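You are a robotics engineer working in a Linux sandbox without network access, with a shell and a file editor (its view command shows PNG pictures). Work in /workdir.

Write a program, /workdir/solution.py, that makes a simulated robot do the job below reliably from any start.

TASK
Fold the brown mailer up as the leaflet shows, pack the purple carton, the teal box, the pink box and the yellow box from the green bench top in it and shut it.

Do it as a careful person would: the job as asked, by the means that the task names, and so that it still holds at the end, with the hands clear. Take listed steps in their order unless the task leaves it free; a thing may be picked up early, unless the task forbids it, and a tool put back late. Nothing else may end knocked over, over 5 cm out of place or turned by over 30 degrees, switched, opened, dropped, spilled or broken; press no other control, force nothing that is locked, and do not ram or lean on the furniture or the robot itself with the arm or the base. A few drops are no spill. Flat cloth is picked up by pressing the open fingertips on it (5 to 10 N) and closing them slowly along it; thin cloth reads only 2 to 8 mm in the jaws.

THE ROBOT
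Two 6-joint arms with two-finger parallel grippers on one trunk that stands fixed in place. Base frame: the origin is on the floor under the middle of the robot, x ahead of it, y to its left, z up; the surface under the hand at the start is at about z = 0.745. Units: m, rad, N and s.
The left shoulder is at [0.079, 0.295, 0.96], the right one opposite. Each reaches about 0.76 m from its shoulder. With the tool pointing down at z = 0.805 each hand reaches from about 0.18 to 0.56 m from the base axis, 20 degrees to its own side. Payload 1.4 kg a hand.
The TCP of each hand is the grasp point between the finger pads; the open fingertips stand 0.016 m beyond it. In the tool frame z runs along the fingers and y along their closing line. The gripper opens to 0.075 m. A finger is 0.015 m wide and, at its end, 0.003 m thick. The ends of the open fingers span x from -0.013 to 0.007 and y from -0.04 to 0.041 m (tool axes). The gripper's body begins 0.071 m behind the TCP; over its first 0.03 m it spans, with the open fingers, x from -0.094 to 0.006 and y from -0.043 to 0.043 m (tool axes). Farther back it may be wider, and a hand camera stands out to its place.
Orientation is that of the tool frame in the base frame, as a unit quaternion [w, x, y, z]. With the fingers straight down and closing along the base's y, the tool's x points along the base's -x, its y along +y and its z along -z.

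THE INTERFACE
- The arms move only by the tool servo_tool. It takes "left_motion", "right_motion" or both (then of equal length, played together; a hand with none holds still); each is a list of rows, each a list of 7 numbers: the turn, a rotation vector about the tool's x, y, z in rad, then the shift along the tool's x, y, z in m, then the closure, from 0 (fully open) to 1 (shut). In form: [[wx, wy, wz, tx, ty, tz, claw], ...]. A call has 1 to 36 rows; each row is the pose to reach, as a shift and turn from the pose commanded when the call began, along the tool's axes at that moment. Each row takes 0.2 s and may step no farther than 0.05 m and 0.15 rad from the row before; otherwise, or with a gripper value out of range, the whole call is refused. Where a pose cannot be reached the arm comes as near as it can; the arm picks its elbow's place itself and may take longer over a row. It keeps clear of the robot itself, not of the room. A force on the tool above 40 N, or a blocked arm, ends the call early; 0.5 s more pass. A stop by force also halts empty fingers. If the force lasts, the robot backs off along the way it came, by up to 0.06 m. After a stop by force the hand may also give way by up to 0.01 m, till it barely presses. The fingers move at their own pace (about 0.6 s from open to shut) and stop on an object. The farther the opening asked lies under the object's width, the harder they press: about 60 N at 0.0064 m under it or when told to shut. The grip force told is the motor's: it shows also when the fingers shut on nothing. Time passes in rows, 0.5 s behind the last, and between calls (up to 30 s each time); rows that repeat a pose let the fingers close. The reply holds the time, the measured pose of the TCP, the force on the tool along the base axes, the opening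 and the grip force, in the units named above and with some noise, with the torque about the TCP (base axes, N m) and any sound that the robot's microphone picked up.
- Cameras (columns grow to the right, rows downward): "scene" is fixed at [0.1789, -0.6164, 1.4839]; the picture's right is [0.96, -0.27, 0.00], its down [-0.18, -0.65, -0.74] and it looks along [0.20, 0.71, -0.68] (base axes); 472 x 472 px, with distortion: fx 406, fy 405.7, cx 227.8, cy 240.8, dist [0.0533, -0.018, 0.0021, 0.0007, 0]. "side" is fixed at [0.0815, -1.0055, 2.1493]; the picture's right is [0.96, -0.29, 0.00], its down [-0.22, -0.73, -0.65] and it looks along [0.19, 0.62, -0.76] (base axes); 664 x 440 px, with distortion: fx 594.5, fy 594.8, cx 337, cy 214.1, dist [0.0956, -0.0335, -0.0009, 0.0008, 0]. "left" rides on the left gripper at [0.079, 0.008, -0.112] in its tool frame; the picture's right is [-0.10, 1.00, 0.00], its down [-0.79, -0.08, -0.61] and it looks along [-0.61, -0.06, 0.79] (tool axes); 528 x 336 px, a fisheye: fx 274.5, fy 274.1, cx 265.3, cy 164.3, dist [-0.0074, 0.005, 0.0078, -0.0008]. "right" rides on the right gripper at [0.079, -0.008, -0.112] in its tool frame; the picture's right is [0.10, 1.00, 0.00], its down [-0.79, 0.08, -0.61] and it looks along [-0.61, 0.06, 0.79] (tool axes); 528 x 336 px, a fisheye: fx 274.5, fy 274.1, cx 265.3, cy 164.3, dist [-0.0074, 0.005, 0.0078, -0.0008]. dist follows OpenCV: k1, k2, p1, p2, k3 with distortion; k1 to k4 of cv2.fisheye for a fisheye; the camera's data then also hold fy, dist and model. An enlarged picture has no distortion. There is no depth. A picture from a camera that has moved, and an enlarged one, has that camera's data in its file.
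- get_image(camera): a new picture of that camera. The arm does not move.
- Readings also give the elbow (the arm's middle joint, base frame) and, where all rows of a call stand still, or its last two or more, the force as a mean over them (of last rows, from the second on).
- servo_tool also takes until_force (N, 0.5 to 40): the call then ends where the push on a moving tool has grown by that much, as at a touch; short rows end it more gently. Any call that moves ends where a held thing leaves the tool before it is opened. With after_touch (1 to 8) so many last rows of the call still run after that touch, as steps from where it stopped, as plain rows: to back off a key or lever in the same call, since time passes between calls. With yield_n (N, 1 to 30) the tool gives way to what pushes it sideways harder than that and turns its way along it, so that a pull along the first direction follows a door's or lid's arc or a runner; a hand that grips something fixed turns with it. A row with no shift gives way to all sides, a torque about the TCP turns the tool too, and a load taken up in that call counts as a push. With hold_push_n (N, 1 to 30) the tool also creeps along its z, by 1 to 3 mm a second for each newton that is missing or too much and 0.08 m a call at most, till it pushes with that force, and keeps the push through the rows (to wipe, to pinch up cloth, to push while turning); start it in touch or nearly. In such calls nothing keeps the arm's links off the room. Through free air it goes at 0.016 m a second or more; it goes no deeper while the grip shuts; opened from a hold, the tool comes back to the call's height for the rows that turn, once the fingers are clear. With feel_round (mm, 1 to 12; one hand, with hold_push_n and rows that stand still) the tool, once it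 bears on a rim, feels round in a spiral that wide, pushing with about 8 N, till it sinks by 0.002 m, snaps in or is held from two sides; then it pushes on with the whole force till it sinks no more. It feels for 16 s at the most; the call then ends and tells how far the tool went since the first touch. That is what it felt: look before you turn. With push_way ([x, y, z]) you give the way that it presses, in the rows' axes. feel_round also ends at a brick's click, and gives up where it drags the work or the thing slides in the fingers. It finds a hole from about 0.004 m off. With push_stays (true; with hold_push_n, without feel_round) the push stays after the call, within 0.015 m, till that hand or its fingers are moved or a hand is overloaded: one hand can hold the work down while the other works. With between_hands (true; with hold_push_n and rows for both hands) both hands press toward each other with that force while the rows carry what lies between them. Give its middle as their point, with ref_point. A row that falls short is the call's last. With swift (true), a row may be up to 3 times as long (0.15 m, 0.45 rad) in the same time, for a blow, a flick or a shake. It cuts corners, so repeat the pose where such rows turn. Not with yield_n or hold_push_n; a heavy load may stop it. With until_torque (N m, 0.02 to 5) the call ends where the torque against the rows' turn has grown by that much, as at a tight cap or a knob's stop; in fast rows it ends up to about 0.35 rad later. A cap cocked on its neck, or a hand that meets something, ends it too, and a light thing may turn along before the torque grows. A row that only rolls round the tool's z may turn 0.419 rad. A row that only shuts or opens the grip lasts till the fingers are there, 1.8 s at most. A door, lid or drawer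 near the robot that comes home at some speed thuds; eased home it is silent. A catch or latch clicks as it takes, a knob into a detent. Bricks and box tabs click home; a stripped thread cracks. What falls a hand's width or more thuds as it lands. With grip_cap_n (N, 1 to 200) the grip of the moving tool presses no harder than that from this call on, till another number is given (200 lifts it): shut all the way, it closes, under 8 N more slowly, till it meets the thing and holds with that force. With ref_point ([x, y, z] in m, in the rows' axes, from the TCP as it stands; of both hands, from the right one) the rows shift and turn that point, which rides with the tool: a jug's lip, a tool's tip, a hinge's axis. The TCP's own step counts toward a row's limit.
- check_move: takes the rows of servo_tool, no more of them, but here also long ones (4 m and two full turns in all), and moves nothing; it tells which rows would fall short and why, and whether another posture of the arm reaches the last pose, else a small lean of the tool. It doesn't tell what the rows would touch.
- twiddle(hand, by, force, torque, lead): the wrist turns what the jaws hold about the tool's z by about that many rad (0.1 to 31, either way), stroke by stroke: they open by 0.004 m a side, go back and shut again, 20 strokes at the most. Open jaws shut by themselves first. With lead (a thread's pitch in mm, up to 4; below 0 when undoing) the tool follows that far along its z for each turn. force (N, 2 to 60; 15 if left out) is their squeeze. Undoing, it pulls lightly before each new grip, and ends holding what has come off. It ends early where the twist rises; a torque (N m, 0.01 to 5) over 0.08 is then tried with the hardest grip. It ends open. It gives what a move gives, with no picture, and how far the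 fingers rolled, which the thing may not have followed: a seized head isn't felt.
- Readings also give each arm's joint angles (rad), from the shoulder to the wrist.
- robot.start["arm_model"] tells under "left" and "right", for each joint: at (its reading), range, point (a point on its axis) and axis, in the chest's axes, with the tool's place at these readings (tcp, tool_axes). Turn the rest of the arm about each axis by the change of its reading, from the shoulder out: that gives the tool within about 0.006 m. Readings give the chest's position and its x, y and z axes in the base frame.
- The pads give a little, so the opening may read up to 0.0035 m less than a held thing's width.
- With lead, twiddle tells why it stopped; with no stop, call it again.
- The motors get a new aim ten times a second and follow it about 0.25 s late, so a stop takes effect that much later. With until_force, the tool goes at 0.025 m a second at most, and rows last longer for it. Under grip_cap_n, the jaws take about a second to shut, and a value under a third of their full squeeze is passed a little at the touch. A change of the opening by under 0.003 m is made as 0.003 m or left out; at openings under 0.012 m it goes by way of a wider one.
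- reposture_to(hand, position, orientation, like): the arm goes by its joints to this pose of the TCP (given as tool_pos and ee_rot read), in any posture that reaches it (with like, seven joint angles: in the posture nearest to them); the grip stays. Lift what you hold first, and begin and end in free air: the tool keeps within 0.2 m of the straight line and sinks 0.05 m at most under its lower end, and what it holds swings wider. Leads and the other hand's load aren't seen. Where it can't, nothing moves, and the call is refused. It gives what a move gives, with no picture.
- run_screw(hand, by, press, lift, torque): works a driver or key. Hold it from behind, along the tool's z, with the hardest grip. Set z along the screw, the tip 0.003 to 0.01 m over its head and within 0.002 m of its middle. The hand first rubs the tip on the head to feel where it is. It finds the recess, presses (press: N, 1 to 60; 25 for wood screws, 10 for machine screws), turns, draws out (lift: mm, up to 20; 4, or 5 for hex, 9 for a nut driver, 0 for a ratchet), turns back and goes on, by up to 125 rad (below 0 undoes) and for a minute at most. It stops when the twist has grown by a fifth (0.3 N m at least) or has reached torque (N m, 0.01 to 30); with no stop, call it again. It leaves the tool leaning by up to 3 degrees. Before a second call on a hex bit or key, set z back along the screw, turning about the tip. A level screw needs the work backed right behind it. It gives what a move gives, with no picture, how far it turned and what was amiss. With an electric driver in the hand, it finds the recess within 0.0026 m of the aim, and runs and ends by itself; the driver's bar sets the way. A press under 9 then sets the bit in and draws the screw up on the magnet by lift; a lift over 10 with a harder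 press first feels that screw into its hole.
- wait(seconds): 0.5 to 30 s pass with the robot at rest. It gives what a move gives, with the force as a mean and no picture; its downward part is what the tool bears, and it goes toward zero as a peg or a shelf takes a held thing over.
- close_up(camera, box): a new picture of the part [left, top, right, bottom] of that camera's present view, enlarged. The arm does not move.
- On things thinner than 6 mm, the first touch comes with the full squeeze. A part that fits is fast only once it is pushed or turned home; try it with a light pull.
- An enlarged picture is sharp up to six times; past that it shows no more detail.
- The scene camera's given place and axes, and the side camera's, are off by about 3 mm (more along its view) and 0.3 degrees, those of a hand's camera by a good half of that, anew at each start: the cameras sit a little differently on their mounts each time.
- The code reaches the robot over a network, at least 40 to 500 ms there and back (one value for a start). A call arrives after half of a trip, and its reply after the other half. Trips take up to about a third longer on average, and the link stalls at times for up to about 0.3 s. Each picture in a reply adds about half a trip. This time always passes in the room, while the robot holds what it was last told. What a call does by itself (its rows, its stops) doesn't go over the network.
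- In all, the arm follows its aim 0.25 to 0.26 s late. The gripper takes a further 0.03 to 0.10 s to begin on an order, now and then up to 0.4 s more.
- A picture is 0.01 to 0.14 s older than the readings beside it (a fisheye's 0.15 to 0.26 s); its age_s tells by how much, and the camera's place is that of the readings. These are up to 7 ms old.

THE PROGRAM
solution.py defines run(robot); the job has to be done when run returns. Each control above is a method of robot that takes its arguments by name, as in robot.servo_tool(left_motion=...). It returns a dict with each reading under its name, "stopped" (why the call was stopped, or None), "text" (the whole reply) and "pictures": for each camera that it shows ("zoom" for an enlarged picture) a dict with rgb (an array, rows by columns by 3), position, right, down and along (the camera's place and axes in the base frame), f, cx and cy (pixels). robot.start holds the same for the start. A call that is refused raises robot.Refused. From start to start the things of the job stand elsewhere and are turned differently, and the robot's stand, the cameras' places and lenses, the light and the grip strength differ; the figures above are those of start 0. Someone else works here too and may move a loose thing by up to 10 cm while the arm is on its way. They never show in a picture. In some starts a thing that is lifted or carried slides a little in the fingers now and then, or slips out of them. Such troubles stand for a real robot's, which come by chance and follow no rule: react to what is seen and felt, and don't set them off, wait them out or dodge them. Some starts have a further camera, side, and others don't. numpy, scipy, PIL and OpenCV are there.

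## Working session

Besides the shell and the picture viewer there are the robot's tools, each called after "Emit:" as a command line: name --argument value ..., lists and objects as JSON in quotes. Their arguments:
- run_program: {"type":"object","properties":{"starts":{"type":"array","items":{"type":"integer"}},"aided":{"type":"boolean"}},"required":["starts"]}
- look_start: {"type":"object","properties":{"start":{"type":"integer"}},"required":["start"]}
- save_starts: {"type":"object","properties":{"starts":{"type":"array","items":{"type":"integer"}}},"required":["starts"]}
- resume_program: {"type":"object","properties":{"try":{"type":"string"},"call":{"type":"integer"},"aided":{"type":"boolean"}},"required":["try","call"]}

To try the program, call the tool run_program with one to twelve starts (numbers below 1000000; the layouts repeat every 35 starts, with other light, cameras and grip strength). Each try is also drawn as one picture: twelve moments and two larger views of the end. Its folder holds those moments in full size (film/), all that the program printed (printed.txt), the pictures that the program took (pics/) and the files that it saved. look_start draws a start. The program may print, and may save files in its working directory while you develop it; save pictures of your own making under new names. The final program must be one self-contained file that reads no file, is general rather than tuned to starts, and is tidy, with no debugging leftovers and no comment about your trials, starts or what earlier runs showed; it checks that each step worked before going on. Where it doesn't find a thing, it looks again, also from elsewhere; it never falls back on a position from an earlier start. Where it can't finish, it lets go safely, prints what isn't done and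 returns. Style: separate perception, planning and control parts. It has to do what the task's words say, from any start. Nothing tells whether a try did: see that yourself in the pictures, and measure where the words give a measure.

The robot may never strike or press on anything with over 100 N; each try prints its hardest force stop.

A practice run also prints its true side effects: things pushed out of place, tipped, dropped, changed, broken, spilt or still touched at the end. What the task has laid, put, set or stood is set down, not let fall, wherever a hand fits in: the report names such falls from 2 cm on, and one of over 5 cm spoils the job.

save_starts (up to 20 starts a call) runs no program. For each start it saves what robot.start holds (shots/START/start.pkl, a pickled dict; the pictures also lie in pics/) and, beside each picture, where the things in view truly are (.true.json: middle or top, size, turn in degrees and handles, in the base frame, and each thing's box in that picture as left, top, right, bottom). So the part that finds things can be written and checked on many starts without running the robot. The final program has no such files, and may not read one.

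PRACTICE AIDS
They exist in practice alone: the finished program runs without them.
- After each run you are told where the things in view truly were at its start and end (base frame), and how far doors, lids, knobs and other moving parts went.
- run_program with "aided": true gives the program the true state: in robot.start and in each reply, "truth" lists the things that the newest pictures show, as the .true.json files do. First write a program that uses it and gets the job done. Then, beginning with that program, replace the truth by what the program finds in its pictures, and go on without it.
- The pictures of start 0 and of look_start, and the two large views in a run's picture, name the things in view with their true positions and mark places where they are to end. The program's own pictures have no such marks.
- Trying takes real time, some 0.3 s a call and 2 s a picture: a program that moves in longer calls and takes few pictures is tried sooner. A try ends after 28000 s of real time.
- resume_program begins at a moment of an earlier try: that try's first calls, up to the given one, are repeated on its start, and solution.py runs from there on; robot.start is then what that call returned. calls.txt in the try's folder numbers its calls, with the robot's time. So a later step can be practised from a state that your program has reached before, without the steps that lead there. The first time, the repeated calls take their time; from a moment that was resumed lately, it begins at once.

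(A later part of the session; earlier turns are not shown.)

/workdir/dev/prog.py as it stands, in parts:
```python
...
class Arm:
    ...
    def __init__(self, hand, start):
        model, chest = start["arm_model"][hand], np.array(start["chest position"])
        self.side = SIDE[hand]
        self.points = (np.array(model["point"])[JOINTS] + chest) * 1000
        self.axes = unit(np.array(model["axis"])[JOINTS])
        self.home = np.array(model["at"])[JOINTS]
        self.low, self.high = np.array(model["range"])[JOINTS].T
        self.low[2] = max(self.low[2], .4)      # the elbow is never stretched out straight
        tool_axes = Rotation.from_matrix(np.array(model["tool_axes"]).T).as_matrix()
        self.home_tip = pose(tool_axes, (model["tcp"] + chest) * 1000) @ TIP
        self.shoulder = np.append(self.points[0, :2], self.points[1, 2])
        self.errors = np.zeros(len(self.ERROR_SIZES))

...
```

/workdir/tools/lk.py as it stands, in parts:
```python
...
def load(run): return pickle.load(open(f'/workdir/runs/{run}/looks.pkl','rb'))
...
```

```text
truly, at the start (base frame, m): brown mailer middle [0.375, -0.067, 0.746], turned -76.0 degrees; purple carton middle [0.349, -0.347, 0.759], turned 96.0 degrees; brown mailer inside top [0.379, -0.066, 0.748], turned -76.0 degrees; teal box middle [0.545, -0.215, 0.753], turned 125.0 degrees; pink box middle [0.679, 0.334, 0.753], turned -72.0 degrees; yellow box middle [0.427, 0.31, 0.753], turned 38.0 degrees; brown mailer left front ear middle [0.257, 0.028, 0.746], turned to -0.0 degrees (shut 90.0, open 0.0); brown mailer left wall top middle [0.333, 0.098, 0.746], turned to 0.0 degrees (shut 90.0, open 0.0); brown mailer left inner wall middle [0.324, 0.133, 0.746], turned to 0.0 degrees (shut 90.0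, open 0.0); brown mailer left outer wall middle [0.343, 0.061, 0.746], turned to -0.0 degrees (shut 90.0, open 0.0); brown mailer front wall middle [0.286, -0.09, 0.746], turned to 0.0 degrees (shut 90.0, open 0.0); brown mailer left back ear middle [0.434, 0.073, 0.746], turned to 0.0 degrees (shut 90.0, open 0.0); brown mailer back wall middle [0.466, -0.044, 0.746], turned to -0.0 degrees (shut 90.0, open 0.0); brown mailer right inner wall middle [0.426, -0.267, 0.746], turned to 0.0 degrees (shut 90.0, open 0.0); brown mailer right front ear middle [0.316, -0.207, 0.746], turned to -0.0 degrees (shut 90.0, open 0.0); brown mailer left lid wing middle [0.527, 0.087, 0.746], turned to 0.0 degrees (shut 90.0, open 0.0)
truly, at the end (base frame, m): brown mailer middle [0.408, 0.005, 0.746], turned -89.0 degrees; purple carton middle [0.45, 0.009, 0.762], turned 2.0 degrees; brown mailer inside top [0.412, 0.005, 0.748], turned -89.0 degrees; teal box middle [0.391, 0.008, 0.756], turned 91.0 degrees; pink box middle [0.391, 0.055, 0.756], turned -87.0 degrees; yellow box middle [0.393, -0.036, 0.756], turned 88.0 degrees; brown mailer right wall top middle [0.41, -0.09, 0.815], turned to 77.1 degrees (shut 90.0, open 0.0); brown mailer left wall top middle [0.405, 0.1, 0.815], turned to 83.9 degrees (shut 90.0, open 0.0); brown mailer right front ear middle [0.377, -0.091, 0.78], turned to 89.5 degrees (shut 90.0, open 0.0); brown mailer left front ear middle [0.372, 0.099, 0.78], turned to 89.5 degrees (shut 90.0, open 0.0); brown mailer right outer wall middle [0.41, -0.093, 0.781], turned to 89.7 degrees (shut 90.0, open 0.0); brown mailer right inner wall middle [0.41, -0.086, 0.783], turned to 102.2 degrees (shut 90.0, open 0.0); brown mailer right lid wing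 middle [0.411, -0.076, 0.787], turned to 103.1 degrees (shut 90.0, open 0.0); brown mailer left outer wall middle [0.405, 0.104, 0.781], turned to 89.6 degrees (shut 90.0, open 0.0); brown mailer left inner wall middle [0.405, 0.096, 0.782], turned to 95.4 degrees (shut 90.0, open 0.0); brown mailer left lid wing middle [0.407, 0.086, 0.788], turned to 102.8 degrees (shut 90.0, open 0.0)
truly, parts that move: brown mailer left front ear turns from 90 (shut) to 0 (open) degrees: -0 at the start, -4.2 to 158.2 on the way, 89.5 at the end; brown mailer left wall top turns from 90 (shut) to 0 (open) degrees: 0 at the start, 0 to 98.9 on the way, 83.9 at the end; brown mailer left inner wall turns from 90 (shut) to 0 (open) degrees: 0 at the start, 0 to 110.3 on the way, 95.4 at the end; brown mailer left outer wall turns from 90 (shut) to 0 (open) degrees: -0 at the start, -0.1 to 90.4 on the way, 89.6 at the end; brown mailer front wall turns from 90 (shut) to 0 (open) degrees: 0 at the start, 0 to 136.8 on the way, 89.2 at the end; brown mailer left back ear turns from 90 (shut) to 0 (open) degrees: 0 at the start, -3.2 to 148.4 on the way, 89.5 at the end; brown mailer back wall turns from 90 (shut) to 0 (open) degrees: -0 at the start, -0.4 to 138 on the way, 91.1 at the end; brown mailer right inner wall turns from 90 (shut) to 0 (open) degrees: 0 at the start, 0 to 112 on the way, 102.2 at the end
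The mailer is folded, packed and shut.

start 151: the program ran to its end; ended at 955 s after 555 calls; force stops 1, the hardest at 40 N; side effects: none; picture: runs/090_start151/film.png
truly, at the start (base frame, m): brown mailer middle [0.421, 0.134, 0.746], turned -107.0 degrees; purple carton middle [0.555, -0.12, 0.759], turned -80.0 degrees; brown mailer inside top [0.425, 0.133, 0.748], turned -107.0 degrees; teal box middle [0.658, -0.122, 0.753], turned 33.0 degrees; pink box middle [0.668, 0.312, 0.753], turned 33.0 degrees; yellow box middle [0.394, 0.433, 0.753], turned 161.0 degrees; brown mailer left front ear middle [0.368, 0.277, 0.746], turned to -0.0 degrees (shut 90.0, open 0.0); brown mailer front wall middle [0.332, 0.161, 0.746], turned to 0.0 degrees (shut 90.0, open 0.0); brown mailer left outer wall middle [0.459, 0.261, 0.746], turned to -0.0 degrees (shut 90.0, open 0.0); brown mailer left wall top middle [0.47, 0.297, 0.746], turned to 0.0 degrees (shut 90.0, open 0.0); brown mailer left inner wall middle [0.481, 0.332, 0.746], turned to 0.0 degrees (shut 90.0, open 0.0); brown mailer right front ear middle [0.298, 0.045, 0.746], turned to -0.0 degrees (shut 90.0, open 0.0); brown mailer left back ear middle [0.544, 0.223, 0.746], turned to 0.0 degrees (shut 90.0, open 0.0); brown mailer back wall middle [0.51, 0.107, 0.746], turned to -0.0 degrees (shut 90.0, open 0.0); brown mailer right outer wall middle [0.382, 0.007, 0.746], turned to -0.0 degrees (shut 90.0, open 0.0); brown mailer right wall top middle [0.371, -0.028, 0.746], turned to 0.0 degrees (shut 90.0, open 0.0)
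truly, at the end (base frame, m): brown mailer middle [0.414, 0.002, 0.746], turned -89.0 degrees; purple carton middle [0.456, 0.009, 0.762], turned -178.0 degrees; brown mailer inside top [0.418, 0.002, 0.748], turned -89.0 degrees; teal box middle [0.392, 0.005, 0.756], turned 89.0 degrees; pink box middle [0.397, 0.05, 0.756], turned -91.0 degrees; yellow box middle [0.4, -0.04, 0.756], turned 87.0 degrees; brown mailer right wall top middle [0.416, -0.093, 0.815], turned to 78.4 degrees (shut 90.0, open 0.0); brown mailer left wall top middle [0.411, 0.097, 0.815], turned to 82.8 degrees (shut 90.0, open 0.0); brown mailer right front ear middle [0.383, -0.094, 0.779], turned to 89.5 degrees (shut 90.0, open 0.0); brown mailer right outer wall middle [0.416, -0.096, 0.781], turned to 89.7 degrees (shut 90.0, open 0.0); brown mailer right lid wing middle [0.417, -0.079, 0.787], turned to 103.1 degrees (shut 90.0, open 0.0); brown mailer right inner wall middle [0.416, -0.089, 0.782], turned to 100.9 degrees (shut 90.0, open 0.0); brown mailer left front ear middle [0.378, 0.096, 0.779], turned to 89.5 degrees (shut 90.0, open 0.0); brown mailer left outer wall middle [0.411, 0.101, 0.781], turned to 89.6 degrees (shut 90.0, open 0.0); brown mailer left inner wall middle [0.411, 0.094, 0.782], turned to 96.5 degrees (shut 90.0, open 0.0); brown mailer left lid wing middle [0.413, 0.083, 0.788], turned to 103.2 degrees (shut 90.0, open 0.0)
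truly, parts that move: brown mailer left front ear turns from 90 (shut) to 0 (open) degrees: -0 at the start, -5.8 to 164 on the way, 89.5 at the end; brown mailer front wall turns from 90 (shut) to 0 (open) degrees: 0 at the start, 0 to 137.8 on the way, 89.3 at the end; brown mailer left outer wall turns from 90 (shut) to 0 (open) degrees: -0 at the start, -0 to 90.3 on the way, 89.6 at the end; brown mailer left wall top turns from 90 (shut) to 0 (open) degrees: 0 at the start, 0 to 98.6 on the way, 82.8 at the end; brown mailer left inner wall turns from 90 (shut) to 0 (open) degrees: 0 at the start, -0.1 to 107.5 on the way, 96.5 at the end; brown mailer right front ear turns from 90 (shut) to 0 (open) degrees: -0 at the start, -5.8 to 165.9 on the way, 89.5 at the end; brown mailer left back ear turns from 90 (shut) to 0 (open) degrees: 0 at the start, -2.8 to 143.2 on the way, 89.5 at the end; brown mailer back wall turns from 90 (shut) to 0 (open) degrees: -0 at the start, -1.4 to 138.1 on the way, 91.1 at the end
The mailer is folded, packed and shut.

start 145: the program ran to its end; ended at 1180 s after 621 calls; force stops 1, the hardest at 40 N; side effects: none; picture: runs/090_start145/film.png
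truly, at the start (base frame, m): brown mailer middle [0.291, 0.012, 0.746], turned -113.0 degrees; purple carton middle [0.362, -0.329, 0.759], turned -136.0 degrees; brown mailer inside top [0.295, 0.01, 0.748], turned -113.0 degrees; teal box middle [0.573, -0.225, 0.753], turned 80.0 degrees; pink box middle [0.333, 0.366, 0.753], turned -30.0 degrees; yellow box middle [0.245, 0.299, 0.753], turned -71.0 degrees; brown mailer right back ear middle [0.329, -0.136, 0.746], turned to 0.0 degrees (shut 90.0, open 0.0); brown mailer right outer wall middle [0.24, -0.111, 0.746], turned to -0.0 degrees (shut 90.0, open 0.0); brown mailer right wall top middle [0.226, -0.145, 0.746], turned to 0.0 degrees (shut 90.0, open 0.0); brown mailer right inner wall middle [0.212, -0.179, 0.746], turned to 0.0 degrees (shut 90.0, open 0.0); brown mailer left outer wall middle [0.342, 0.134, 0.746], turned to -0.0 degrees (shut 90.0, open 0.0); brown mailer left front ear middle [0.254, 0.159, 0.746], turned to -0.0 degrees (shut 90.0, open 0.0); brown mailer right lid wing middle [0.419, -0.163, 0.746], turned to 0.0 degrees (shut 90.0, open 0.0); brown mailer left wall top middle [0.357, 0.168, 0.746], turned to 0.0 degrees (shut 90.0, open 0.0); brown mailer back wall middle [0.377, -0.024, 0.746], turned to -0.0 degrees (shut 90.0, open 0.0); brown mailer left inner wall middle [0.371, 0.202, 0.746], turned to 0.0 degrees (shut 90.0, open 0.0)
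truly, at the end (base frame, m): brown mailer middle [0.417, 0.005, 0.746], turned -86.0 degrees; purple carton middle [0.458, 0.007, 0.762], turned -178.0 degrees; brown mailer inside top [0.421, 0.005, 0.748], turned -86.0 degrees; teal box middle [0.398, 0.001, 0.756], turned 94.0 degrees; pink box middle [0.395, 0.044, 0.756], turned -85.0 degrees; yellow box middle [0.404, -0.044, 0.756], turned 90.0 degrees; brown mailer right wall top middle [0.424, -0.09, 0.815], turned to 76.3 degrees (shut 90.0, open 0.0); brown mailer left wall top middle [0.41, 0.1, 0.815], turned to 84.0 degrees (shut 90.0, open 0.0); brown mailer right front ear middle [0.391, -0.092, 0.78], turned to 89.5 degrees (shut 90.0, open 0.0); brown mailer left front ear middle [0.378, 0.097, 0.78], turned to 89.5 degrees (shut 90.0, open 0.0); brown mailer right outer wall middle [0.424, -0.093, 0.781], turned to 89.7 degrees (shut 90.0, open 0.0); brown mailer right lid wing middle [0.424, -0.076, 0.787], turned to 103.1 degrees (shut 90.0, open 0.0); brown mailer right inner wall middle [0.424, -0.086, 0.783], turned to 102.9 degrees (shut 90.0, open 0.0); brown mailer left outer wall middle [0.41, 0.103, 0.781], turned to 89.6 degrees (shut 90.0, open 0.0); brown mailer left inner wall middle [0.411, 0.096, 0.782], turned to 95.3 degrees (shut 90.0, open 0.0); brown mailer left lid wing middle [0.413, 0.086, 0.788], turned to 103.2 degrees (shut 90.0, open 0.0)
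truly, parts that move: brown mailer right back ear turns from 90 (shut) to 0 (open) degrees: 0 at the start, -1.1 to 149 on the way, 89.5 at the end; brown mailer right outer wall turns from 90 (shut) to 0 (open) degrees: -0 at the start, -0.1 to 91.3 on the way, 89.7 at the end; brown mailer right wall top turns from 90 (shut) to 0 (open) degrees: 0 at the start, 0 to 80.3 on the way, 76.3 at the end; brown mailer right inner wall turns from 90 (shut) to 0 (open) degrees: 0 at the start, 0 to 107.9 on the way, 102.9 at the end; brown mailer left outer wall turns from 90 (shut) to 0 (open) degrees: -0 at the start, -0 to 90.4 on the way, 89.6 at the end; brown mailer left front ear turns from 90 (shut) to 0 (open) degrees: -0 at the start, -5.1 to 166 on the way, 89.5 at the end; brown mailer right lid wing turns from 90 (shut) to 0 (open) degrees: 0 at the start, -1.1 to 172 on the way, 103.1 at the end; brown mailer left wall top turns from 90 (shut) to 0 (open) degrees: 0 at the start, 0 to 99 on the way, 84 at the end
Trying again: the yellow box is not in the jaws.
The mailer is folded, packed and shut.

start 149: the program ran to its end; ended at 1205 s after 578 calls; force stops 1, the hardest at 40 N; side effects: none; picture: runs/090_start149/film.png
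truly, at the start (base frame, m): brown mailer middle [0.444, -0.113, 0.746], turned -103.0 degrees; purple carton middle [0.503, -0.398, 0.759], turned -50.0 degrees; brown mailer inside top [0.448, -0.114, 0.748], turned -103.0 degrees; teal box middle [0.624, -0.368, 0.753], turned -21.0 degrees; pink box middle [0.431, 0.31, 0.753], turned 16.0 degrees; yellow box middle [0.422, 0.194, 0.753], turned -173.0 degrees; brown mailer right front ear middle [0.328, -0.211, 0.746], turned to -0.0 degrees (shut 90.0, open 0.0); brown mailer front wall middle [0.354, -0.092, 0.746], turned to 0.0 degrees (shut 90.0, open 0.0); brown mailer left front ear middle [0.382, 0.026, 0.746], turned to -0.0 degrees (shut 90.0, open 0.0); brown mailer right outer wall middle [0.415, -0.242, 0.746], turned to -0.0 degrees (shut 90.0, open 0.0); brown mailer right wall top middle [0.406, -0.278, 0.746], turned to 0.0 degrees (shut 90.0, open 0.0); brown mailer right inner wall middle [0.398, -0.314, 0.746], turned to 0.0 degrees (shut 90.0, open 0.0); brown mailer left outer wall middle [0.474, 0.016, 0.746], turned to -0.0 degrees (shut 90.0, open 0.0); brown mailer left wall top middle [0.482, 0.053, 0.746], turned to 0.0 degrees (shut 90.0, open 0.0); brown mailer right back ear middle [0.507, -0.252, 0.746], turned to 0.0 degrees (shut 90.0, open 0.0); brown mailer left inner wall middle [0.491, 0.088, 0.746], turned to 0.0 degrees (shut 90.0, open 0.0)
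truly, at the end (base frame, m): brown mailer middle [0.405, -0.012, 0.746], turned -91.0 degrees; purple carton middle [0.447, -0.014, 0.762], turned 178.0 degrees; brown mailer inside top [0.409, -0.012, 0.748], turned -91.0 degrees; teal box middle [0.388, -0.01, 0.756], turned -93.0 degrees; pink box middle [0.39, 0.032, 0.756], turned -93.0 degrees; yellow box middle [0.391, -0.053, 0.756], turned -96.0 degrees; brown mailer right wall top middle [0.403, -0.107, 0.815], turned to 77.1 degrees (shut 90.0, open 0.0); brown mailer left wall top middle [0.407, 0.083, 0.815], turned to 86.2 degrees (shut 90.0, open 0.0); brown mailer right front ear middle [0.37, -0.107, 0.78], turned to 89.5 degrees (shut 90.0, open 0.0); brown mailer right outer wall middle [0.403, -0.111, 0.781], turned to 89.7 degrees (shut 90.0, open 0.0); brown mailer right lid wing middle [0.404, -0.094, 0.787], turned to 103.1 degrees (shut 90.0, open 0.0); brown mailer right inner wall middle [0.403, -0.104, 0.783], turned to 102.1 degrees (shut 90.0, open 0.0); brown mailer left front ear middle [0.374, 0.084, 0.78], turned to 89.5 degrees (shut 90.0, open 0.0); brown mailer left outer wall middle [0.407, 0.086, 0.781], turned to 89.6 degrees (shut 90.0, open 0.0); brown mailer right back ear middle [0.435, -0.108, 0.779], turned to 89.6 degrees (shut 90.0, open 0.0); brown mailer left inner wall middle [0.407, 0.079, 0.781], turned to 93.2 degrees (shut 90.0, open 0.0)
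truly, parts that move: brown mailer right front ear turns from 90 (shut) to 0 (open) degrees: -0 at the start, -5.7 to 159.1 on the way, 89.5 at the end; brown mailer front wall turns from 90 (shut) to 0 (open) degrees: 0 at the start, 0 to 137.7 on the way, 89.2 at the end; brown mailer left front ear turns from 90 (shut) to 0 (open) degrees: -0 at the start, -5.7 to 158.5 on the way, 89.5 at the end; brown mailer right outer wall turns from 90 (shut) to 0 (open) degrees: -0 at the start, -0 to 91.7 on the way, 89.7 at the end; brown mailer right wall top turns from 90 (shut) to 0 (open) degrees: 0 at the start, 0 to 81.3 on the way, 77.1 at the end; brown mailer right inner wall turns from 90 (shut) to 0 (open) degrees: 0 at the start, 0 to 112.2 on the way, 102.1 at the end; brown mailer left outer wall turns from 90 (shut) to 0 (open) degrees: -0 at the start, -0 to 90.4 on the way, 89.6 at the end; brown mailer left wall top turns from 90 (shut) to 0 (open) degrees: 0 at the start, 0 to 99.3 on the way, 86.2 at the end
Trying again: stopped in row 9 (left hand): the force on the tool passed its limit at 40 N (the readings are from after the stop); the commanded pose is now the measured one.
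The mailer is folded, packed and shut.
```

```bash
cd /workdir; python3 - <<'EOF'
import cv2,numpy as np,glob
ims=[]
for n in (159,154,147,166,165,161,167,140,150,151,145,149):
    f=sorted(glob.glob(f'runs/090_start{n}/pics/*_zoom.png'))
    best=None
    for g in f[-4:]:
        import json
        j=json.load(open(g[:-4]+'.json'))
        p=j.get('position',[0,0,9])
        if p[2]<1.3 and p[1]<0: best=g
    i=cv2.imread(best or f[-1]);s=300/max(i.shape[:2]);i=cv2.resize(i,None,fx=s,fy=s,interpolation=cv2.INTER_AREA)
    c=np.zeros((300,300,3),np.uint8);c[:i.shape[0],:i.shape[1]]=i;cv2.putText(c,str(n),(5,20),0,.7,(0,255,255),2);ims.append(c)
cv2.imwrite('/tmp/m.png',np.vstack([np.hstack(ims[k:k+4]) for k in (0,4,8)]))
EOF
```

```text
(no output)
```

View /tmp/m.png

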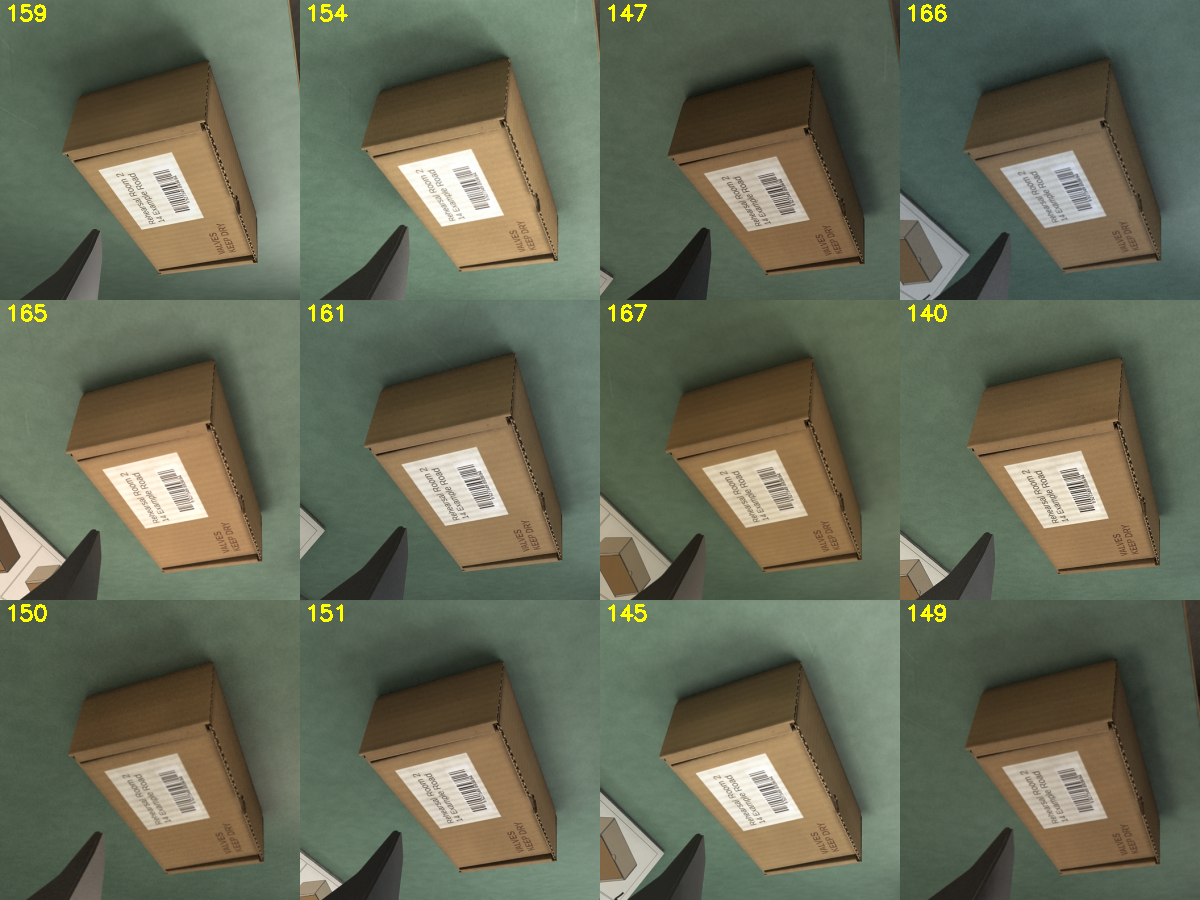

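```bash
cd /workdir; grep -n "# ---- " src/6_job.py src/4_planning.py; awk '/# ---- The side walls/,/# ---- Packing/' src/6_job.py | head -150
```

```text
src/6_job.py:26:    # ---- Shared means ----------------------------------------------------------------
src/6_job.py:128:    # ---- Finding things --------------------------------------------------------------
src/6_job.py:206:    # ---- Moving the boxes ------------------------------------------------------------
src/6_job.py:330:    # ---- The front and back walls ----------------------------------------------------
src/6_job.py:447:    # ---- The ears and side walls -----------------------------------------------------
src/6_job.py:608:    # ---- Packing ---------------------------------------------------------------------
src/6_job.py:671:    # ---- The lid ---------------------------------------------------------------------
src/4_planning.py:75:# ---- Where to look from (base frame) -------------------------------------------------
src/4_planning.py:104:# ---- Moving the boxes ----------------------------------------------------------------
src/4_planning.py:268:# ---- Sliding the blank (base frame) --------------------------------------------------
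src/4_planning.py:305:# ---- The front and back walls (from here on in the mailer's frame) -------------------
src/4_planning.py:354:# ---- The ears and side walls (planned on the right side) -----------------------------
src/4_planning.py:414:# ---- The lid -------------------------------------------------------------------------
```

```bash
cd /workdir; sed -n 447,608p src/6_job.py; sed -n 354,414p src/4_planning.py
```

```text
    # ---- The ears and side walls -----------------------------------------------------

    def fold_ears(self):
        for hand in HANDS:
            ears = [f"{hand} front ear", f"{hand} back ear"]
            unsure = {"front": (45, 110), "back": (40, 100), **dict.fromkeys(ears, (-20, 130))}

            def attempt():
                self.hold_front_wall(OTHER[hand], self.bench.for_ears)
                self.look([hand], {"back": (40, 100)})
                for wall, ear in zip(("front", "back"), ears):
                    if self.angles[ear] < 60:
                        self.fold_ear(hand, wall)
                self.rig.move(**{hand: [resting(hand)]})
                self.release(OTHER[hand])
                self.look(HANDS, unsure)

            self.until(lambda: min(self.angles[ear] for ear in ears) >= 60, attempt, f"a {hand} ear stands out", 4, unsure)

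    def hold_front_wall(self, hand, place):
        [[taken], [upright]] = [for_hand(hand, [handle(angle)])[hand] for angle in (self.angles["front"], 90)]
        self.rig.move(**{hand: [resting(hand)]}, speed=220)
        self.grasp(hand, taken, 40, (1, 5), 85)
        self.bring(hand, upright, place, 14)
        self.angles["front"] = 90
        return upright

    def fold_ear(self, hand, wall):
        ear, wall_angle, top = f"{hand} {wall} ear", self.angles[wall], 148
        start = max(0, self.angles[ear])
        ready, leaving = ear_push(wall, wall_angle, start, 0, 14), ear_push(wall, wall_angle, 55, 0)
        self.move(**for_hand(hand, [ready.shifted(70, -15, 55), ready.shifted(50, 0, 10), ready]), hold=1)
        self.move(**for_hand(hand, [ear_push(wall, wall_angle, angle) for angle in np.linspace(start, top, 15)]), speed=60)
        self.rig.wait(12 if wall == "back" else 2)
        self.move(**for_hand(hand, [ear_push(wall, wall_angle, angle, max(0, (angle - 80) / (top - 80)))
                                    for angle in np.linspace(top, 55, 7)[1:]]), speed=50)
        self.move(**for_hand(hand, [leaving.shifted(50, 0, 10), leaving.shifted(70, -15, 55)]))
        self.angles[ear] = 82

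    def roll_sides(self):
        for hand in ("right", "left"):
            outer, top, inner = (f"{hand} {panel}" for panel in ("outer", "top", "inner"))
            unsure, clicks = {outer: (-3, 95), "front": (45, 100), "back": (40, 100)}, self.rig.clicks
            unrolled = {**unsure, top: (-3, 90), inner: (-3, 125)}

            def attempt():
                standing = self.angles[outer] > 80
                if hand == "left":
                    hold = last_hold = self.hold_wall("right", self.bench.for_left_side)
                else:
                    if self.angles[outer] < 15 and self.angles[top] < 20:
                        self.crease_right_side()
                    hold, last_hold = self.hold_back_ear(max(74, self.angles["back"] * standing))
                if standing:
                    self.grasp(hand, for_hand(hand, [side_hold(45)])[hand][0], 44, (6.5, 24), 80)
                else:
                    self.roll_side(hand, hold, last_hold)
                self.lock_side(hand, last_hold)
                self.release(OTHER[hand])
                self.look(HANDS, unsure)

            self.until(lambda: self.rig.clicks > clicks and self.angles[outer] > 80, attempt,
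                       f"the {hand} side wall is not locked", 4, unrolled)

    def crease_right_side(self):
        """Bends the right side up, so that a finger gets under it while the mailer lies flat."""
        hold = self.hold_front_wall("left", self.bench.for_right_side)
        self.look(["right"], {"back": (40, 100)})
        self.get_under("right", hold)
        self.move(right=[side_raise(outer) for outer in (30, 45, 60, 70, 70, 55, 40, 20)], speed=80)
        self.move(right=[side_approach(275, 30), side_approach(275, 90)])
        self.release("left")
        self.angles.update({"right outer": 35, "right top": 1, "right inner": 1})
        self.look(HANDS, {"right outer": (-3, 60), "back": (40, 100)})
        if self.angles["right outer"] < 15:
            raise Failed("the right side has not come up")

    def hold_back_ear(self, back):
        """The left hand holds the back wall at an angle. Returns that hold and the one that pulls it upright."""
        self.rig.move(left=[resting("left")], speed=220)
        self.grasp("left", ear_hold(self.angles["back"], self.angles["left back ear"]).mirrored(), 40, (1, 5))
        leaning_back, upright = [ear_hold(angle, 95).mirrored() for angle in (back, 89)]
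        self.bring("left", leaning_back, self.bench.for_right_side, 4)
        self.angles.update({"back": back, "left back ear": 92})
        self.look(["right"], {"back": (55, 100)})
        return leaning_back, upright

    def hold_wall(self, hand, place):
        """Takes hold of a finished side wall and slides the mailer to a place."""
        self.rig.move(**{hand: [resting(hand)]}, speed=220)
        self.grasp(hand, for_hand(hand, [side_hold(45)])[hand][0], 34, (6.5, 12), 80)
        hold = Target(self.tip(hand), 0)
        self.bring(hand, hold, place, 8)
        self.look([OTHER[hand]])
        return hold

    def get_under(self, hand, hold):
        """Puts the fingers under a side; if that lies flat, the holding hand tips the mailer for it."""
        far_edge = -240 if hand == "right" else 99
        tilt = np.sign(far_edge) * np.degrees(56 / (242 + abs(far_edge))) * (self.angles[f"{hand} outer"] < 15)
        self.move(**{OTHER[hand]: [hold, hold.moved(turn_about(far_edge * X, Y, tilt))]},
                  **for_hand(hand, [side_approach(275, 90), side_approach(275, 14)]))
        self.move(**for_hand(hand, [side_approach(215, 14)]), speed=80, hold=1)
        self.move(**{OTHER[hand]: [hold, hold.pressing(-9 * Z)]}, **for_hand(hand, [side_raise(18)]), speed=50, hold=1)

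    def roll_side(self, hand, hold, last_hold):
        """Raises a side and rolls it over the ears. It may be half rolled from an earlier attempt."""
        outer, curl = self.angles[f"{hand} outer"], self.angles[f"{hand} top"] + self.angles[f"{hand} inner"]
        if curl < 40:
            self.get_under(hand, hold)
            curl, room, path = 60, 20, [*(side_raise(angle) for angle in (30, 45, 60, 75, 90)), side_roll(90, 60)]
        else:
            ready = side_right(outer, 0, 14)
            self.move(**for_hand(hand, [ready.backed(70), ready]), speed=100, hold=1)
            path = [side_right(angle, force) for angle, force in np.linspace((outer, 0), (90, 2.5), 6)]
            path += [side_right(90, 2, 1, *jaws) for jaws in np.linspace((60, WIDEST), (22, 52), 6)[1:]]
            curl, room = 90, 0
        # The back wall leans back until the side has come in front of it, and is upright for the last of the curl.
        curls = np.linspace(curl, 165, 9)[1:]
        stages = [(path, np.clip(np.linspace(-.3, .9, len(path)), 0, .45)),
                  ([side_roll(90, angle, room) for angle in curls], np.interp(curls, (100, 125), (.45, 1)))]
        for path, shares in stages:
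            path = for_hand(hand, path)[hand]
            holds = [hold.toward(last_hold, share).pressing(-9 * Z - push.force * X) for share, push in zip(shares, path)]
            self.move(**{hand: path, OTHER[hand]: holds}, speed=60, hold=2)

    def lock_side(self, hand, last_hold):
        """Presses the rolled wall down until its tabs click home. The ears under it must lie level for that."""
        holder, clicks = OTHER[hand], self.rig.clicks
        drift = (self.tip(holder) - self.aim(holder).tip)[:3, 3]
        for further in np.array([0, 3, -4]) * (hand == "right"):
            pulled = last_hold.moved(turn_about(59 * Y, X, further)).shifted(*drift)
            self.move(**{holder: [pulled.pressing(-9 * Z)]}, speed=50, hold=2)
            self.squeeze_side(hand)
            try:
                for height, force, grip in ((24, 24, 15), (19, 23, 13.5), (15, 21, 12), (12, 19, 10)):
                    if self.rig.clicks == clicks:
                        self.move(**for_hand(hand, [side_hold(height).pressing(-force * Z)]), speed=12, hold=2, grip=grip)
            except Failed as failure:
                print(f"Easing off: {failure}.")
            self.rig.move(**{hand: [Target(self.hands[hand].tip, 0)]})
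            self.move(**{hand: [self.aim(hand).opened(14)]}, hold=3, grip=200)
            if self.rig.clicks > clicks:
                break
        self.release(hand, 24, 110)
        self.angles.update({f"{hand} outer": 90, f"{hand} top": 80, f"{hand} inner": 100, f"{hand} front ear": 90,
                            f"{hand} back ear": 90, "front": 89, "back": 90})
        if self.rig.clicks == clicks:
            raise Failed(f"the {hand} side wall has not clicked home")

    def squeeze_side(self, hand):
        """Shuts the jaws on the rolled wall, lower down if its tabs stick on the floor."""
        for height in (24, 18, 13):
            self.move(**for_hand(hand, [side_hold(height).opened(max(self.hands[hand].width, 16))]), speed=50, hold=1)
            self.move(**for_hand(hand, [side_hold(height)]), hold=3, grip=200)
            if 6.5 < self.hands[hand].width < 12:
                return
            if not 6.5 < self.hands[hand].width < 24:
                break
        raise Failed(f"the {hand} side wall is not between the fingers")

    # ---- Packing ---------------------------------------------------------------------
# ---- The ears and side walls (planned on the right side) -----------------------------

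SIDE_GRIP, SIDE_LEAN = -14, 25      # so far to the front and so leaning, the hand's body misses the lid


def handle(angle):
    return pinching("front", {"front": angle}, 50, -85, (-sind(20), cosd(20)), -1)


def ear_push(wall, wall_angle, angle, effort=1, gap=3):
    if wall == "back":
        give, azimuth = lookup(angle, [(0, 0, 20), (30, 3, 16), (60, 1.5, 12), (90, 0, 9.7), (150, -5, 5)])
        attitude, y = (42, azimuth, -15), 78
    else:
        give, attitude, y = 0, (38, np.interp(angle, (0, 60, 140), (-20, 0, 10)), 180), -78
    ear = f"right {wall} ear"
    return pushing(ear, {wall: wall_angle + give, ear: angle}, 135, y, gap, attitude, effort * (.5 + angle / 200))


def ear_hold(back, ear):
    return pinching("right back ear", {"back": back, "right back ear": ear}, 122, 88, (-sind(42), -cosd(42)), 1)


def side_jaws(point, outward, forward, opening=0, force=(0, 0, 0)):
    """Jaws that close along x, with the inner pad at a point, leaning outward and to the robot."""
    axes = axes_along(-np.array([sind(outward), -sind(forward) * cosd(outward), cosd(forward) * cosd(outward)]), -Y)
    return Target(pose(axes, point - axes[:, 1] * opening / 2), opening).pressing(force, (0, opening / 2, 0))


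def side_roll(outer, curl, room=20):
    """One pad raises the side and curls it over; the other comes down outside the outer wall."""
    angles, total = {"right outer": outer, "right top": curl / 2, "right inner": curl / 2}, outer + curl
    outward, forward = lookup(total, [(0, 60, 0), (60, 55, 8), (135, 22, SIDE_LEAN), (195, 18, SIDE_LEAN), (250, 0, SIDE_LEAN)])
    slant, inset = max(0, 107 - outward - total), np.interp(total, (195, 245), (28, 18))
    point = behind("right inner", angles, 240 - inset * cosd(slant), SIDE_GRIP, 2 + inset * sind(slant))
    outside = 99.6 + 68 * cosd(outer) + np.interp(total, (185, 220), (room, min(room, 3)))
    opening = np.interp(total, (120, 150), (0, 1)) * (outside - point[0]) / cosd(outward)
    force = np.interp(total, (0, 60, 135, 270), (.3, .7, 1.4, 2.3)) * inward("right inner", angles)
    return side_jaws(point, outward, forward, min(WIDEST, opening), force)


def side_right(outer, force, gap=1, outward=60, opening=WIDEST):
    """The outer pad rights a wall that is curled already, while the inner one comes over the curl."""
    angles = {"right outer": outer}
    jaws = side_jaws(behind("right outer", angles, 152, SIDE_GRIP, gap), outward, SIDE_LEAN + (outward - 22) / 2, opening)
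    return Target(jaws.tip @ shift(y=opening), opening).pressing(force * inward("right outer", angles), (0, -opening / 2, 0))


def side_approach(x, height):
    return side_jaws(np.array([x, SIDE_GRIP, height]), 60, 0)


def side_raise(outer):
    return side_roll(outer, outer * 8 / 15 - 1)


def side_hold(height):
    return side_jaws(np.array([94.7, SIDE_GRIP, height]), 0, SIDE_LEAN - 5)


# ---- The lid -------------------------------------------------------------------------
```

```bash
cd /workdir; f=runs/087_start51/log.txt; awk '/== STEP roll/,/== STEP pack/' $f | cut -c1-175 | grep -v "LOOK" | head -70
```

```text
#312 559s == STEP roll the side walls in | 
#313 563s hold_front_wall l(-323 -70 185)e(2 -2 -2) | f=83
#314 567s grasp l(-50 -61 27)e(2 1 1) | 
#315 568s grasp l(-50 -61 27)e(3 2 1) | 
#316 569s grasp l(-50 -61 27)e(1 1 -0) | 
#317 571s shut l(-50 -61 27)e(-1 -1 -2)w2.1 | f=85
#318 572s bring l(-52 -41 29)e(1 6 2)w2.1 | f=86 M(404 -5 5 -90 2)
#319 574s bring l(-50 -59 27)e(-1 2 -0)F(0 0 -14)w2.0 | f=89 M(400 -3 2 -91 0)
#324 579s get_under l(-54 -59 49)e(-3 1 -2)w2.0 r(275 -14 14)e(2 -2 1) | f=82 Louter=4 M(400 -1 21 -91 9)
#325 581s get_under r(215 -14 14)e(-3 -3 -3) | 
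#326 582s get_under l(-50 -59 27)e(1 1 -0)F(0 0 -9)w2.0 r(212 -14 31)e(0 -1 -3) | Router=13 Rtop=8 Rinner=7 f=90 Louter=1 M(400 -5 2 -90 0)
#327 587s crease_right_side r(210 -14 36)e(-2 -1 1) | Router=36 Rtop=1 Rinner=1
#328 589s crease_right_side r(275 -14 90)e(6 4 0) | 
#329 594s release l(-320 -96 185)e(1 1 -2) | 
#330 597s crease_right_side l(-200 -82 230)e(1 1 3) r(170 -82 230)e(-1 2 4) | 
#336 602s hold_back_ear l(-321 -97 185)e(2 -1 -3) | f=83
#337 605s grasp l(-94 47 39)e(-1 -2 -2) | 
#338 606s grasp l(-94 47 39)e(0 -0 -3) | 
#339 607s grasp l(-94 47 39)e(0 1 -1) | 
#340 609s shut l(-94 47 39)e(-0 0 0)w2.1 | Lbe=91
#341 610s bring l(-94 39 39)e(1 -6 -3)w2.0 | Lbe=94 b=73 M(394 -7 2 -90 0)
#342 611s bring l(-93 41 37)e(2 -2 0)F(0 0 -4)w2.0 | 
#347 616s get_under l(-93 41 37)e(-0 1 -1)w2.0 r(275 -14 14)e(1 -1 1) | 
#348 618s get_under r(215 -14 14)e(-2 -2 -2) | 
#349 619s get_under l(-93 41 37)e(-1 1 0)F(0 0 -9)w2.0 r(212 -14 31)e(-3 -1 -1) | 
#350 624s roll_side l(-93 37 34)e(-7 -11 -8)F(1 -0 -9)w2.1 r(91 -14 86)e(-3 -1 2)F(-1 0 -1) | Rfe=99 Router=91 Rtop=28 Rinner=12 Rbe=98 Lbe=102 M(388 7 1 -95 0)
#351 627s roll_side l(-93 33 31)e(-7 -9 -2)F(-2 -0 -9)w2.1 r(89 -14 24)e(-12 3 6)F(2 0 -1) | Rfe=89 Router=89 Rtop=84 Rinner=83 Rbe=89 b=85 M(387 8 4 -95 3)
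#352 628s lock_side l(-100 23 28)e(-1 -1 3)F(0 0 -9)w2.1 | M(387 8 7 -95 5)
#353 629s squeeze_side r(95 -14 24)e(-17 4 6)r(1 3 1) | Rinner=86
#354 630s squeeze_side r(95 -14 24)e(-11 10 7)r(2 3 -0)w8.8 | Rtop=69 Rinner=111 Lfe=85 Lbe=97 M(389 2 6 -92 4)
#355 633s lock_side r(95 -14 24)e(-14 8 -3)F(0 0 -24)w9.4 | Rtop=77 Rinner=103 Lfe=81 Lbe=94 M(383 4 1 -89 0)
#356 634s .. heard: click, click
#356 634s lock_side r(95 -14 19)e(-13 4 -15)r(0 3 2)F(0 0 -23)w9.7 | Rtop=81 Rinner=100
#357 636s lock_side r(82 -10 4)e(2 0 -1)w9.5 | 
#358 637s lock_side r(82 -10 4)e(1 -0 -1) | 
#359 642s release r(355 -96 185)e(1 3 -2) | 
#360 646s release l(-325 -88 185)e(-1 6 -3) | Lbe=86 M(380 1 1 -88 0)
#361 649s roll_sides l(-205 -75 230)e(-0 1 3) r(165 -79 230)e(-1 0 -3) | 
#367 654s hold_wall r(360 -93 185)e(-0 -2 -3) | f=87
#368 657s grasp r(95 -14 45)e(-2 -2 -2) | b=87
#369 658s grasp r(95 -14 45)e(1 -1 -1) | 
#370 660s shut r(95 -14 45)e(1 -0 0)w8.7 | 
#371 660s bring r(100 -0 47)e(2 0 -0)w8.7 | M(400 -7 2 -90 1)
#372 662s bring r(96 -14 45)e(1 0 -0)F(0 0 -8)w8.7 | 
#377 667s get_under l(-275 -14 14)e(-2 -1 1) r(103 -14 45)e(4 -1 -0)w8.7 | M(403 -15 15 -90 8)
#378 669s get_under l(-215 -14 14)e(1 -2 -3) | 
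#379 670s get_under l(-212 -14 31)e(-0 0 -2) r(96 -14 45)e(-5 -1 -0)F(0 0 -9)w8.7 | Ltop=7 Louter=13 Linner=6 M(402 -4 3 -90 1)
#380 675s roll_side l(-91 -14 86)e(3 -0 2)F(1 -0 -1) r(96 -14 45)e(-6 -0 -0)F(-1 0 -9)w8.7 | Ltop=46 Louter=90 Linner=12 Lfe=90 Lbe=90
#381 678s roll_side l(-89 -14 24)e(1 2 3)F(-2 0 -1) r(96 -14 45)e(-3 -1 -1)F(2 -0 -9)w8.7 | Ltop=99 Linner=61
#382 679s lock_side r(93 -16 44)e(-1 1 0)F(0 0 -9)w8.7 | 
#383 680s squeeze_side l(-95 -14 24)e(6 3 2) | 
#384 681s squeeze_side l(-95 -14 24)e(-2 4 4)w8.5 | Ltop=70 Linner=110 M(402 -7 1 -91 0)
#385 683s .. heard: click, click
#385 683s lock_side l(-95 -14 24)e(-2 1 -11)F(0 0 -24)w9.2 | Ltop=86 Linner=95
#386 684s lock_side l(-96 -13 13)e(-1 -0 -3)w9.1 | 
#387 686s lock_side l(-96 -13 13)e(-0 1 -3) | 
#388 690s release l(-324 -98 185)e(-0 1 -3) | f=89 b=88
#389 694s release r(356 -98 185)e(-0 2 -2) | Rtop=79
#390 698s roll_sides l(-204 -83 230)e(-0 1 2) r(166 -83 230)e(-0 1 -3) | 
#395 699s == STEP pack the boxes | 
```

```bash
cd /workdir; rm -rf src_090; cp -r src src_090; cp solution.py solution_090.py; sed -n 671,805p src/6_job.py; sed -n 414,470p src/4_planning.py
```

```text
    # ---- The lid ---------------------------------------------------------------------

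    def shut_lid(self):
        unsure, gaps = {"lid": (-20, 95), "tuck": (-20, 150)}, []

        def attempt():
            if self.angles["lid"] < 58:
                self.fold_wings()
                self.put_tuck_in()
            else:
                self.move(right=[lid_press(90, 0, gap) for gap in (150, 55)])
            gaps.append(self.press_lid(min(14 + 4 * len(gaps), 22)))
            self.look(HANDS, unsure)

        self.look(HANDS, unsure)
        self.until(lambda: gaps and gaps[-1] < 3.5 and self.angles["lid"] > 79, attempt, "the lid is not shut", 7, unsure)

    def fold_wings(self):
        """Folds both wings in. The left hand ends pinching its wing against the lid, and holds that tipped."""
        lid = self.angles["lid"] * (self.angles["lid"] > 16)
        if lid == 0:
            self.hold_wall("left", self.bench.for_lid)
            self.pinch_wings(["right"], lid)
            self.release("left")
            self.move(right=[self.aim("right").pressing(-5 * Z)], hold=1)
            self.look(["left"], {"lid": (-12, 12)})
            self.pinch_wings(["left"], lid)
        else:
            self.pinch_wings(HANDS, lid)
            self.place = self.bench.for_lid
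            self.move(left=[wing_pinch(lid).mirrored()], right=[wing_pinch(lid)], speed=40, spin=17, hold=2)
        unfolding = [wing_push(angle, lid, max(0, (angle - 97) / 53)) for angle in range(165, 70, -15)]
        self.move(left=[self.aim("left").pressing(-3 * Z)], right=[self.aim("right").relaxed()])
        self.move(right=unfolding, speed=50)
        self.move(right=[unfolding[-1].backed(70)])
        tipping = [wing_pinch(angle).mirrored().pressing(-2.5 * Z) for angle in np.linspace(lid, LID_TIPPED, 7)]
        self.rig.move(right=[watching("right")], speed=220)
        self.move(left=tipping[1:], speed=50, spin=17, hold=1)
        self.angles["lid"] = LID_TIPPED

    def pinch_wings(self, hands, lid):
        """Folds a wing flat against the lid and pinches both. Two hands that do so steady each other."""
        def each(targets):
            return {hand: for_hand(hand, targets)[hand] for hand in hands}

        start = 60 * (min(self.angles[f"{hand} wing"] for hand in hands) > 80)
        ready = wing_push(start, lid, 0, 28).opened(0)
        self.rig.move(**{hand: [resting(hand).opened(0)] for hand in hands}, speed=220)
        self.move(**each([ready.backed(45), ready]))
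        self.move(**each([wing_push(angle, lid) for angle in range(start, 151, 15)]), speed=60, hold=1)
        self.move(**each([wing_pinch(lid)]), hold=3, grip=200)
        for hand in hands:
            if not 3.2 < self.hands[hand].width < 8:
                raise Failed(f"the {hand} wing is not folded")
            self.angles[f"{hand} wing"] = 104

    def put_tuck_in(self):
        for _ in range(3):
            self.look(["right"], {"lid": (LID_TIPPED - 10, LID_TIPPED + 10), "tuck": (-20, 120)})
            if self.fold_tuck():
                return self.guide_tuck()
            print("Trying again: the tuck is not folded.")
            free = self.aim("right").relaxed().opened(WIDEST)
            self.move(right=[free, free, free.shifted(z=90), free.shifted(170, 0, 90)], grip=200)
        raise Failed("the tuck does not fold")

    def fold_tuck(self):
        """Folds the tuck and squeezes it toward the lid. Tells whether the two make a wedge in the jaws."""
        right, pinch, start = self.hands["right"], self.aim("left"), np.clip(self.angles["tuck"], 0, 70)

        def target_at(angle, extra):
            return tuck_push(angle, np.interp(angle - start, (0, 15, 105), (0, 2.8, 4.2)) + extra)

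        def holder(push):
            moment = push.torque + np.cross((push.tip - pinch.tip)[:3, 3], push.force)
            return Target(pinch.tip, 0, pinch.force - .7 * push.force * (1, 1, 0), -.8 * moment * X)

        ready = tuck_push(start, 0, 16)
        self.move(right=[ready.shifted(170, 0, 15), ready])
        self.move(right=[tuck_push(start, 0, 4)], speed=50)
        self.push_over("right", target_at, [start, *[angle for angle in (40, 75, 105) if angle > start + 10]], holder)
        if apart(right.tip, right.aim.tip)[0] > 22:
            return False
        self.move(right=[astride_tuck(LID_TIPPED, 48, 5).opened(28)], left=[pinch], hold=7, grip=14)
        self.angles["tuck"] = 55
        return 32 < right.width < 58

    def guide_tuck(self):
        """Both hands lower the lid till the tuck is behind the front wall. The right one ends on the lid.

        Jaws that went on squeezing would drive the wedge out, so they stay as they are and are pressed on it."""
        right, span, lids = self.hands["right"], self.hands["right"].width, np.linspace(LID_TIPPED, LID_TUCKED, 5)
        aside = (self.tip("left") - wing_pinch(LID_TIPPED).mirrored().tip)[:3, 3]
        pinches = [wing_pinch(lid).mirrored().shifted(*aside).moved(self.place).opened(12 * (lid > 62)) for lid in lids]
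        pushed_back = (self.tip("right") - astride_tuck(LID_TIPPED, span).tip)[1, 3]
        self.place = self.place @ shift(y=pushed_back)

        def on_wedge(lid, force):
            return astride_tuck(lid, span, force).moved(self.place).opened(span - .7)

        self.rig.move(left=pinches, right=[on_wedge(lid, 6) for lid in lids], speed=40, spin=17, hold=2)
        if (right.tip - on_wedge(LID_TUCKED, 0).tip)[2, 3] > 7:
            self.rig.move(right=[on_wedge(LID_TUCKED + further, 6) for further in (9, 9, 9, 2)], speed=40, spin=17, hold=1)
        free = pinches[-1].opened(16)
        self.rig.move(left=[free, free, free.backed(45)], speed=40)
        self.rig.move(left=[free.backed(80), resting("left")])
        self.move(right=[lid_press(lid, 3, 0, slope, span + wider, span / 2 / sind(32.5))
                         for lid, slope, wider in ((71, 28, 4), (72, 20, 10), (73, 8, 18), (74, 0, WIDEST))],
                  speed=40, spin=17, hold=1, grip=200)

    def press_lid(self, force):
        """Presses the lid home. Returns how far above its shut place the finger came to rest."""
        self.move(right=[lid_press(80, 3), lid_press(90, 5), lid_press(90, force)], speed=40, spin=17, hold=2)
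        gap = (self.tip("right") - self.aim("right").tip)[2, 3]
        self.move(right=[lid_press(90, 0, height) for height in (0, 15, 120)])
        self.angles.update({"lid": 90, "tuck": 90})
        return gap


def run(robot):
    job = Job(robot)
    steps = job.steps()
    for index, (_, step) in enumerate(steps):
        try:
            step()
        except Exception as failure:        # whatever has gone wrong, the hands must let go
            print(f"Stopped: {failure}. Not done: {'; '.join(name for name, _ in steps[index:])}.")
            try:
                job.let_go()
            except (Failed, robot.Refused) as further:
                print(f"The hands could not be taken clear: {further}.")
            return
    print("The mailer is folded, packed and shut.")
# ---- The lid -------------------------------------------------------------------------

WING_HEIGHT = 122       # higher up, the finger would be in the tuck's way
LID_TIPPED, LID_TUCKED = 42, 65


def lid_turn(angle):
    return turn_about((0, 59, 69.4), X, angle)


def wing_jaws(pad, opening, lid):
    """Jaws from the side, with the front pad at a point that tips with the lid. The wrist follows only so far."""
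    tipped = lid_turn(min(lid, 53))[:3, :3]
    return Target(pose(tipped @ leaning(68, 0, 180), carried(lid_turn(lid), pad) + tipped[:, 1] * opening / 2), opening)


def wing_push(angle, lid, effort=1, gap=3):
    """The front pad folds the wing in, while the other comes behind the lid."""
    angles, lever = {**WALLS_UP, "right wing": angle}, np.interp(lid, (0, LID_TUCKED), (40, 14))
    pad = behind("right wing", angles, 87.4 + lever, WING_HEIGHT + 57.6, gap)
    force = effort * np.interp(angle, (0, 20, 150), (0, .6, 1.8)) * inward("right wing", {**angles, "lid": lid})
    return wing_jaws(pad, max(0, 72 - pad[1]), lid).pressing(force)


def wing_pinch(lid):
    return wing_jaws(np.array([65, 60.4 - 2 * CARD, WING_HEIGHT]), 2 * CARD, lid).opened(0)


def on_lid(panel, lid, tuck, distance, gap=0):
    """A point on the outside of the lid or the tuck, at a distance from the crease between them."""
    return behind(panel, {**WALLS_UP, "lid": lid, "tuck": tuck}, 30, 242 + distance * (1 if panel == "tuck" else -1), gap)


def lid_jaws(pad, slope, opening, rear=False, force=(0, 0, 0)):
    """Jaws astride the tuck's crease, with the front or the rear pad at a point."""
    way, sign = Y * cosd(slope) + Z * sind(slope), -1 if rear else 1
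    tip = pose(axes_along(np.cross(way, X), X), pad + sign * way * opening / 2)
    return Target(tip, opening).pressing(force, (0, sign * opening / 2, 0))


def astride_tuck(lid, span, force=0):
    """Jaws on the wedge of the lid and the tuck, where this is folded as far as the wings let it."""
    target = lid_jaws(on_lid("tuck", lid, 115, span / 2 / sind(32.5)), lid - 32.5, span)
    return target.pressing(force * unit(target.tip[:3, 2] - 1.5 * Z))       # steeply, or the mailer would slide


def lid_press(lid, force, gap=0, slope=0, opening=WIDEST, reach=40):
    return lid_jaws(on_lid("lid", lid, 90, reach, gap), slope, min(opening, WIDEST), True, -force * Z)


def tuck_push(angle, force, gap=2):
    """The front pad pushes the tuck of the tipped lid round, while the rear one comes over the lid."""
    push = force * inward("tuck", {**WALLS_UP, "lid": LID_TIPPED, "tuck": angle})
    slope, opening = lookup(angle, [(0, 12, 68), (50, 7, 68), (80, 7, 68), (105, 7, 58)])
    return lid_jaws(on_lid("tuck", LID_TIPPED, angle, 45, gap), slope, opening, force=push)
```

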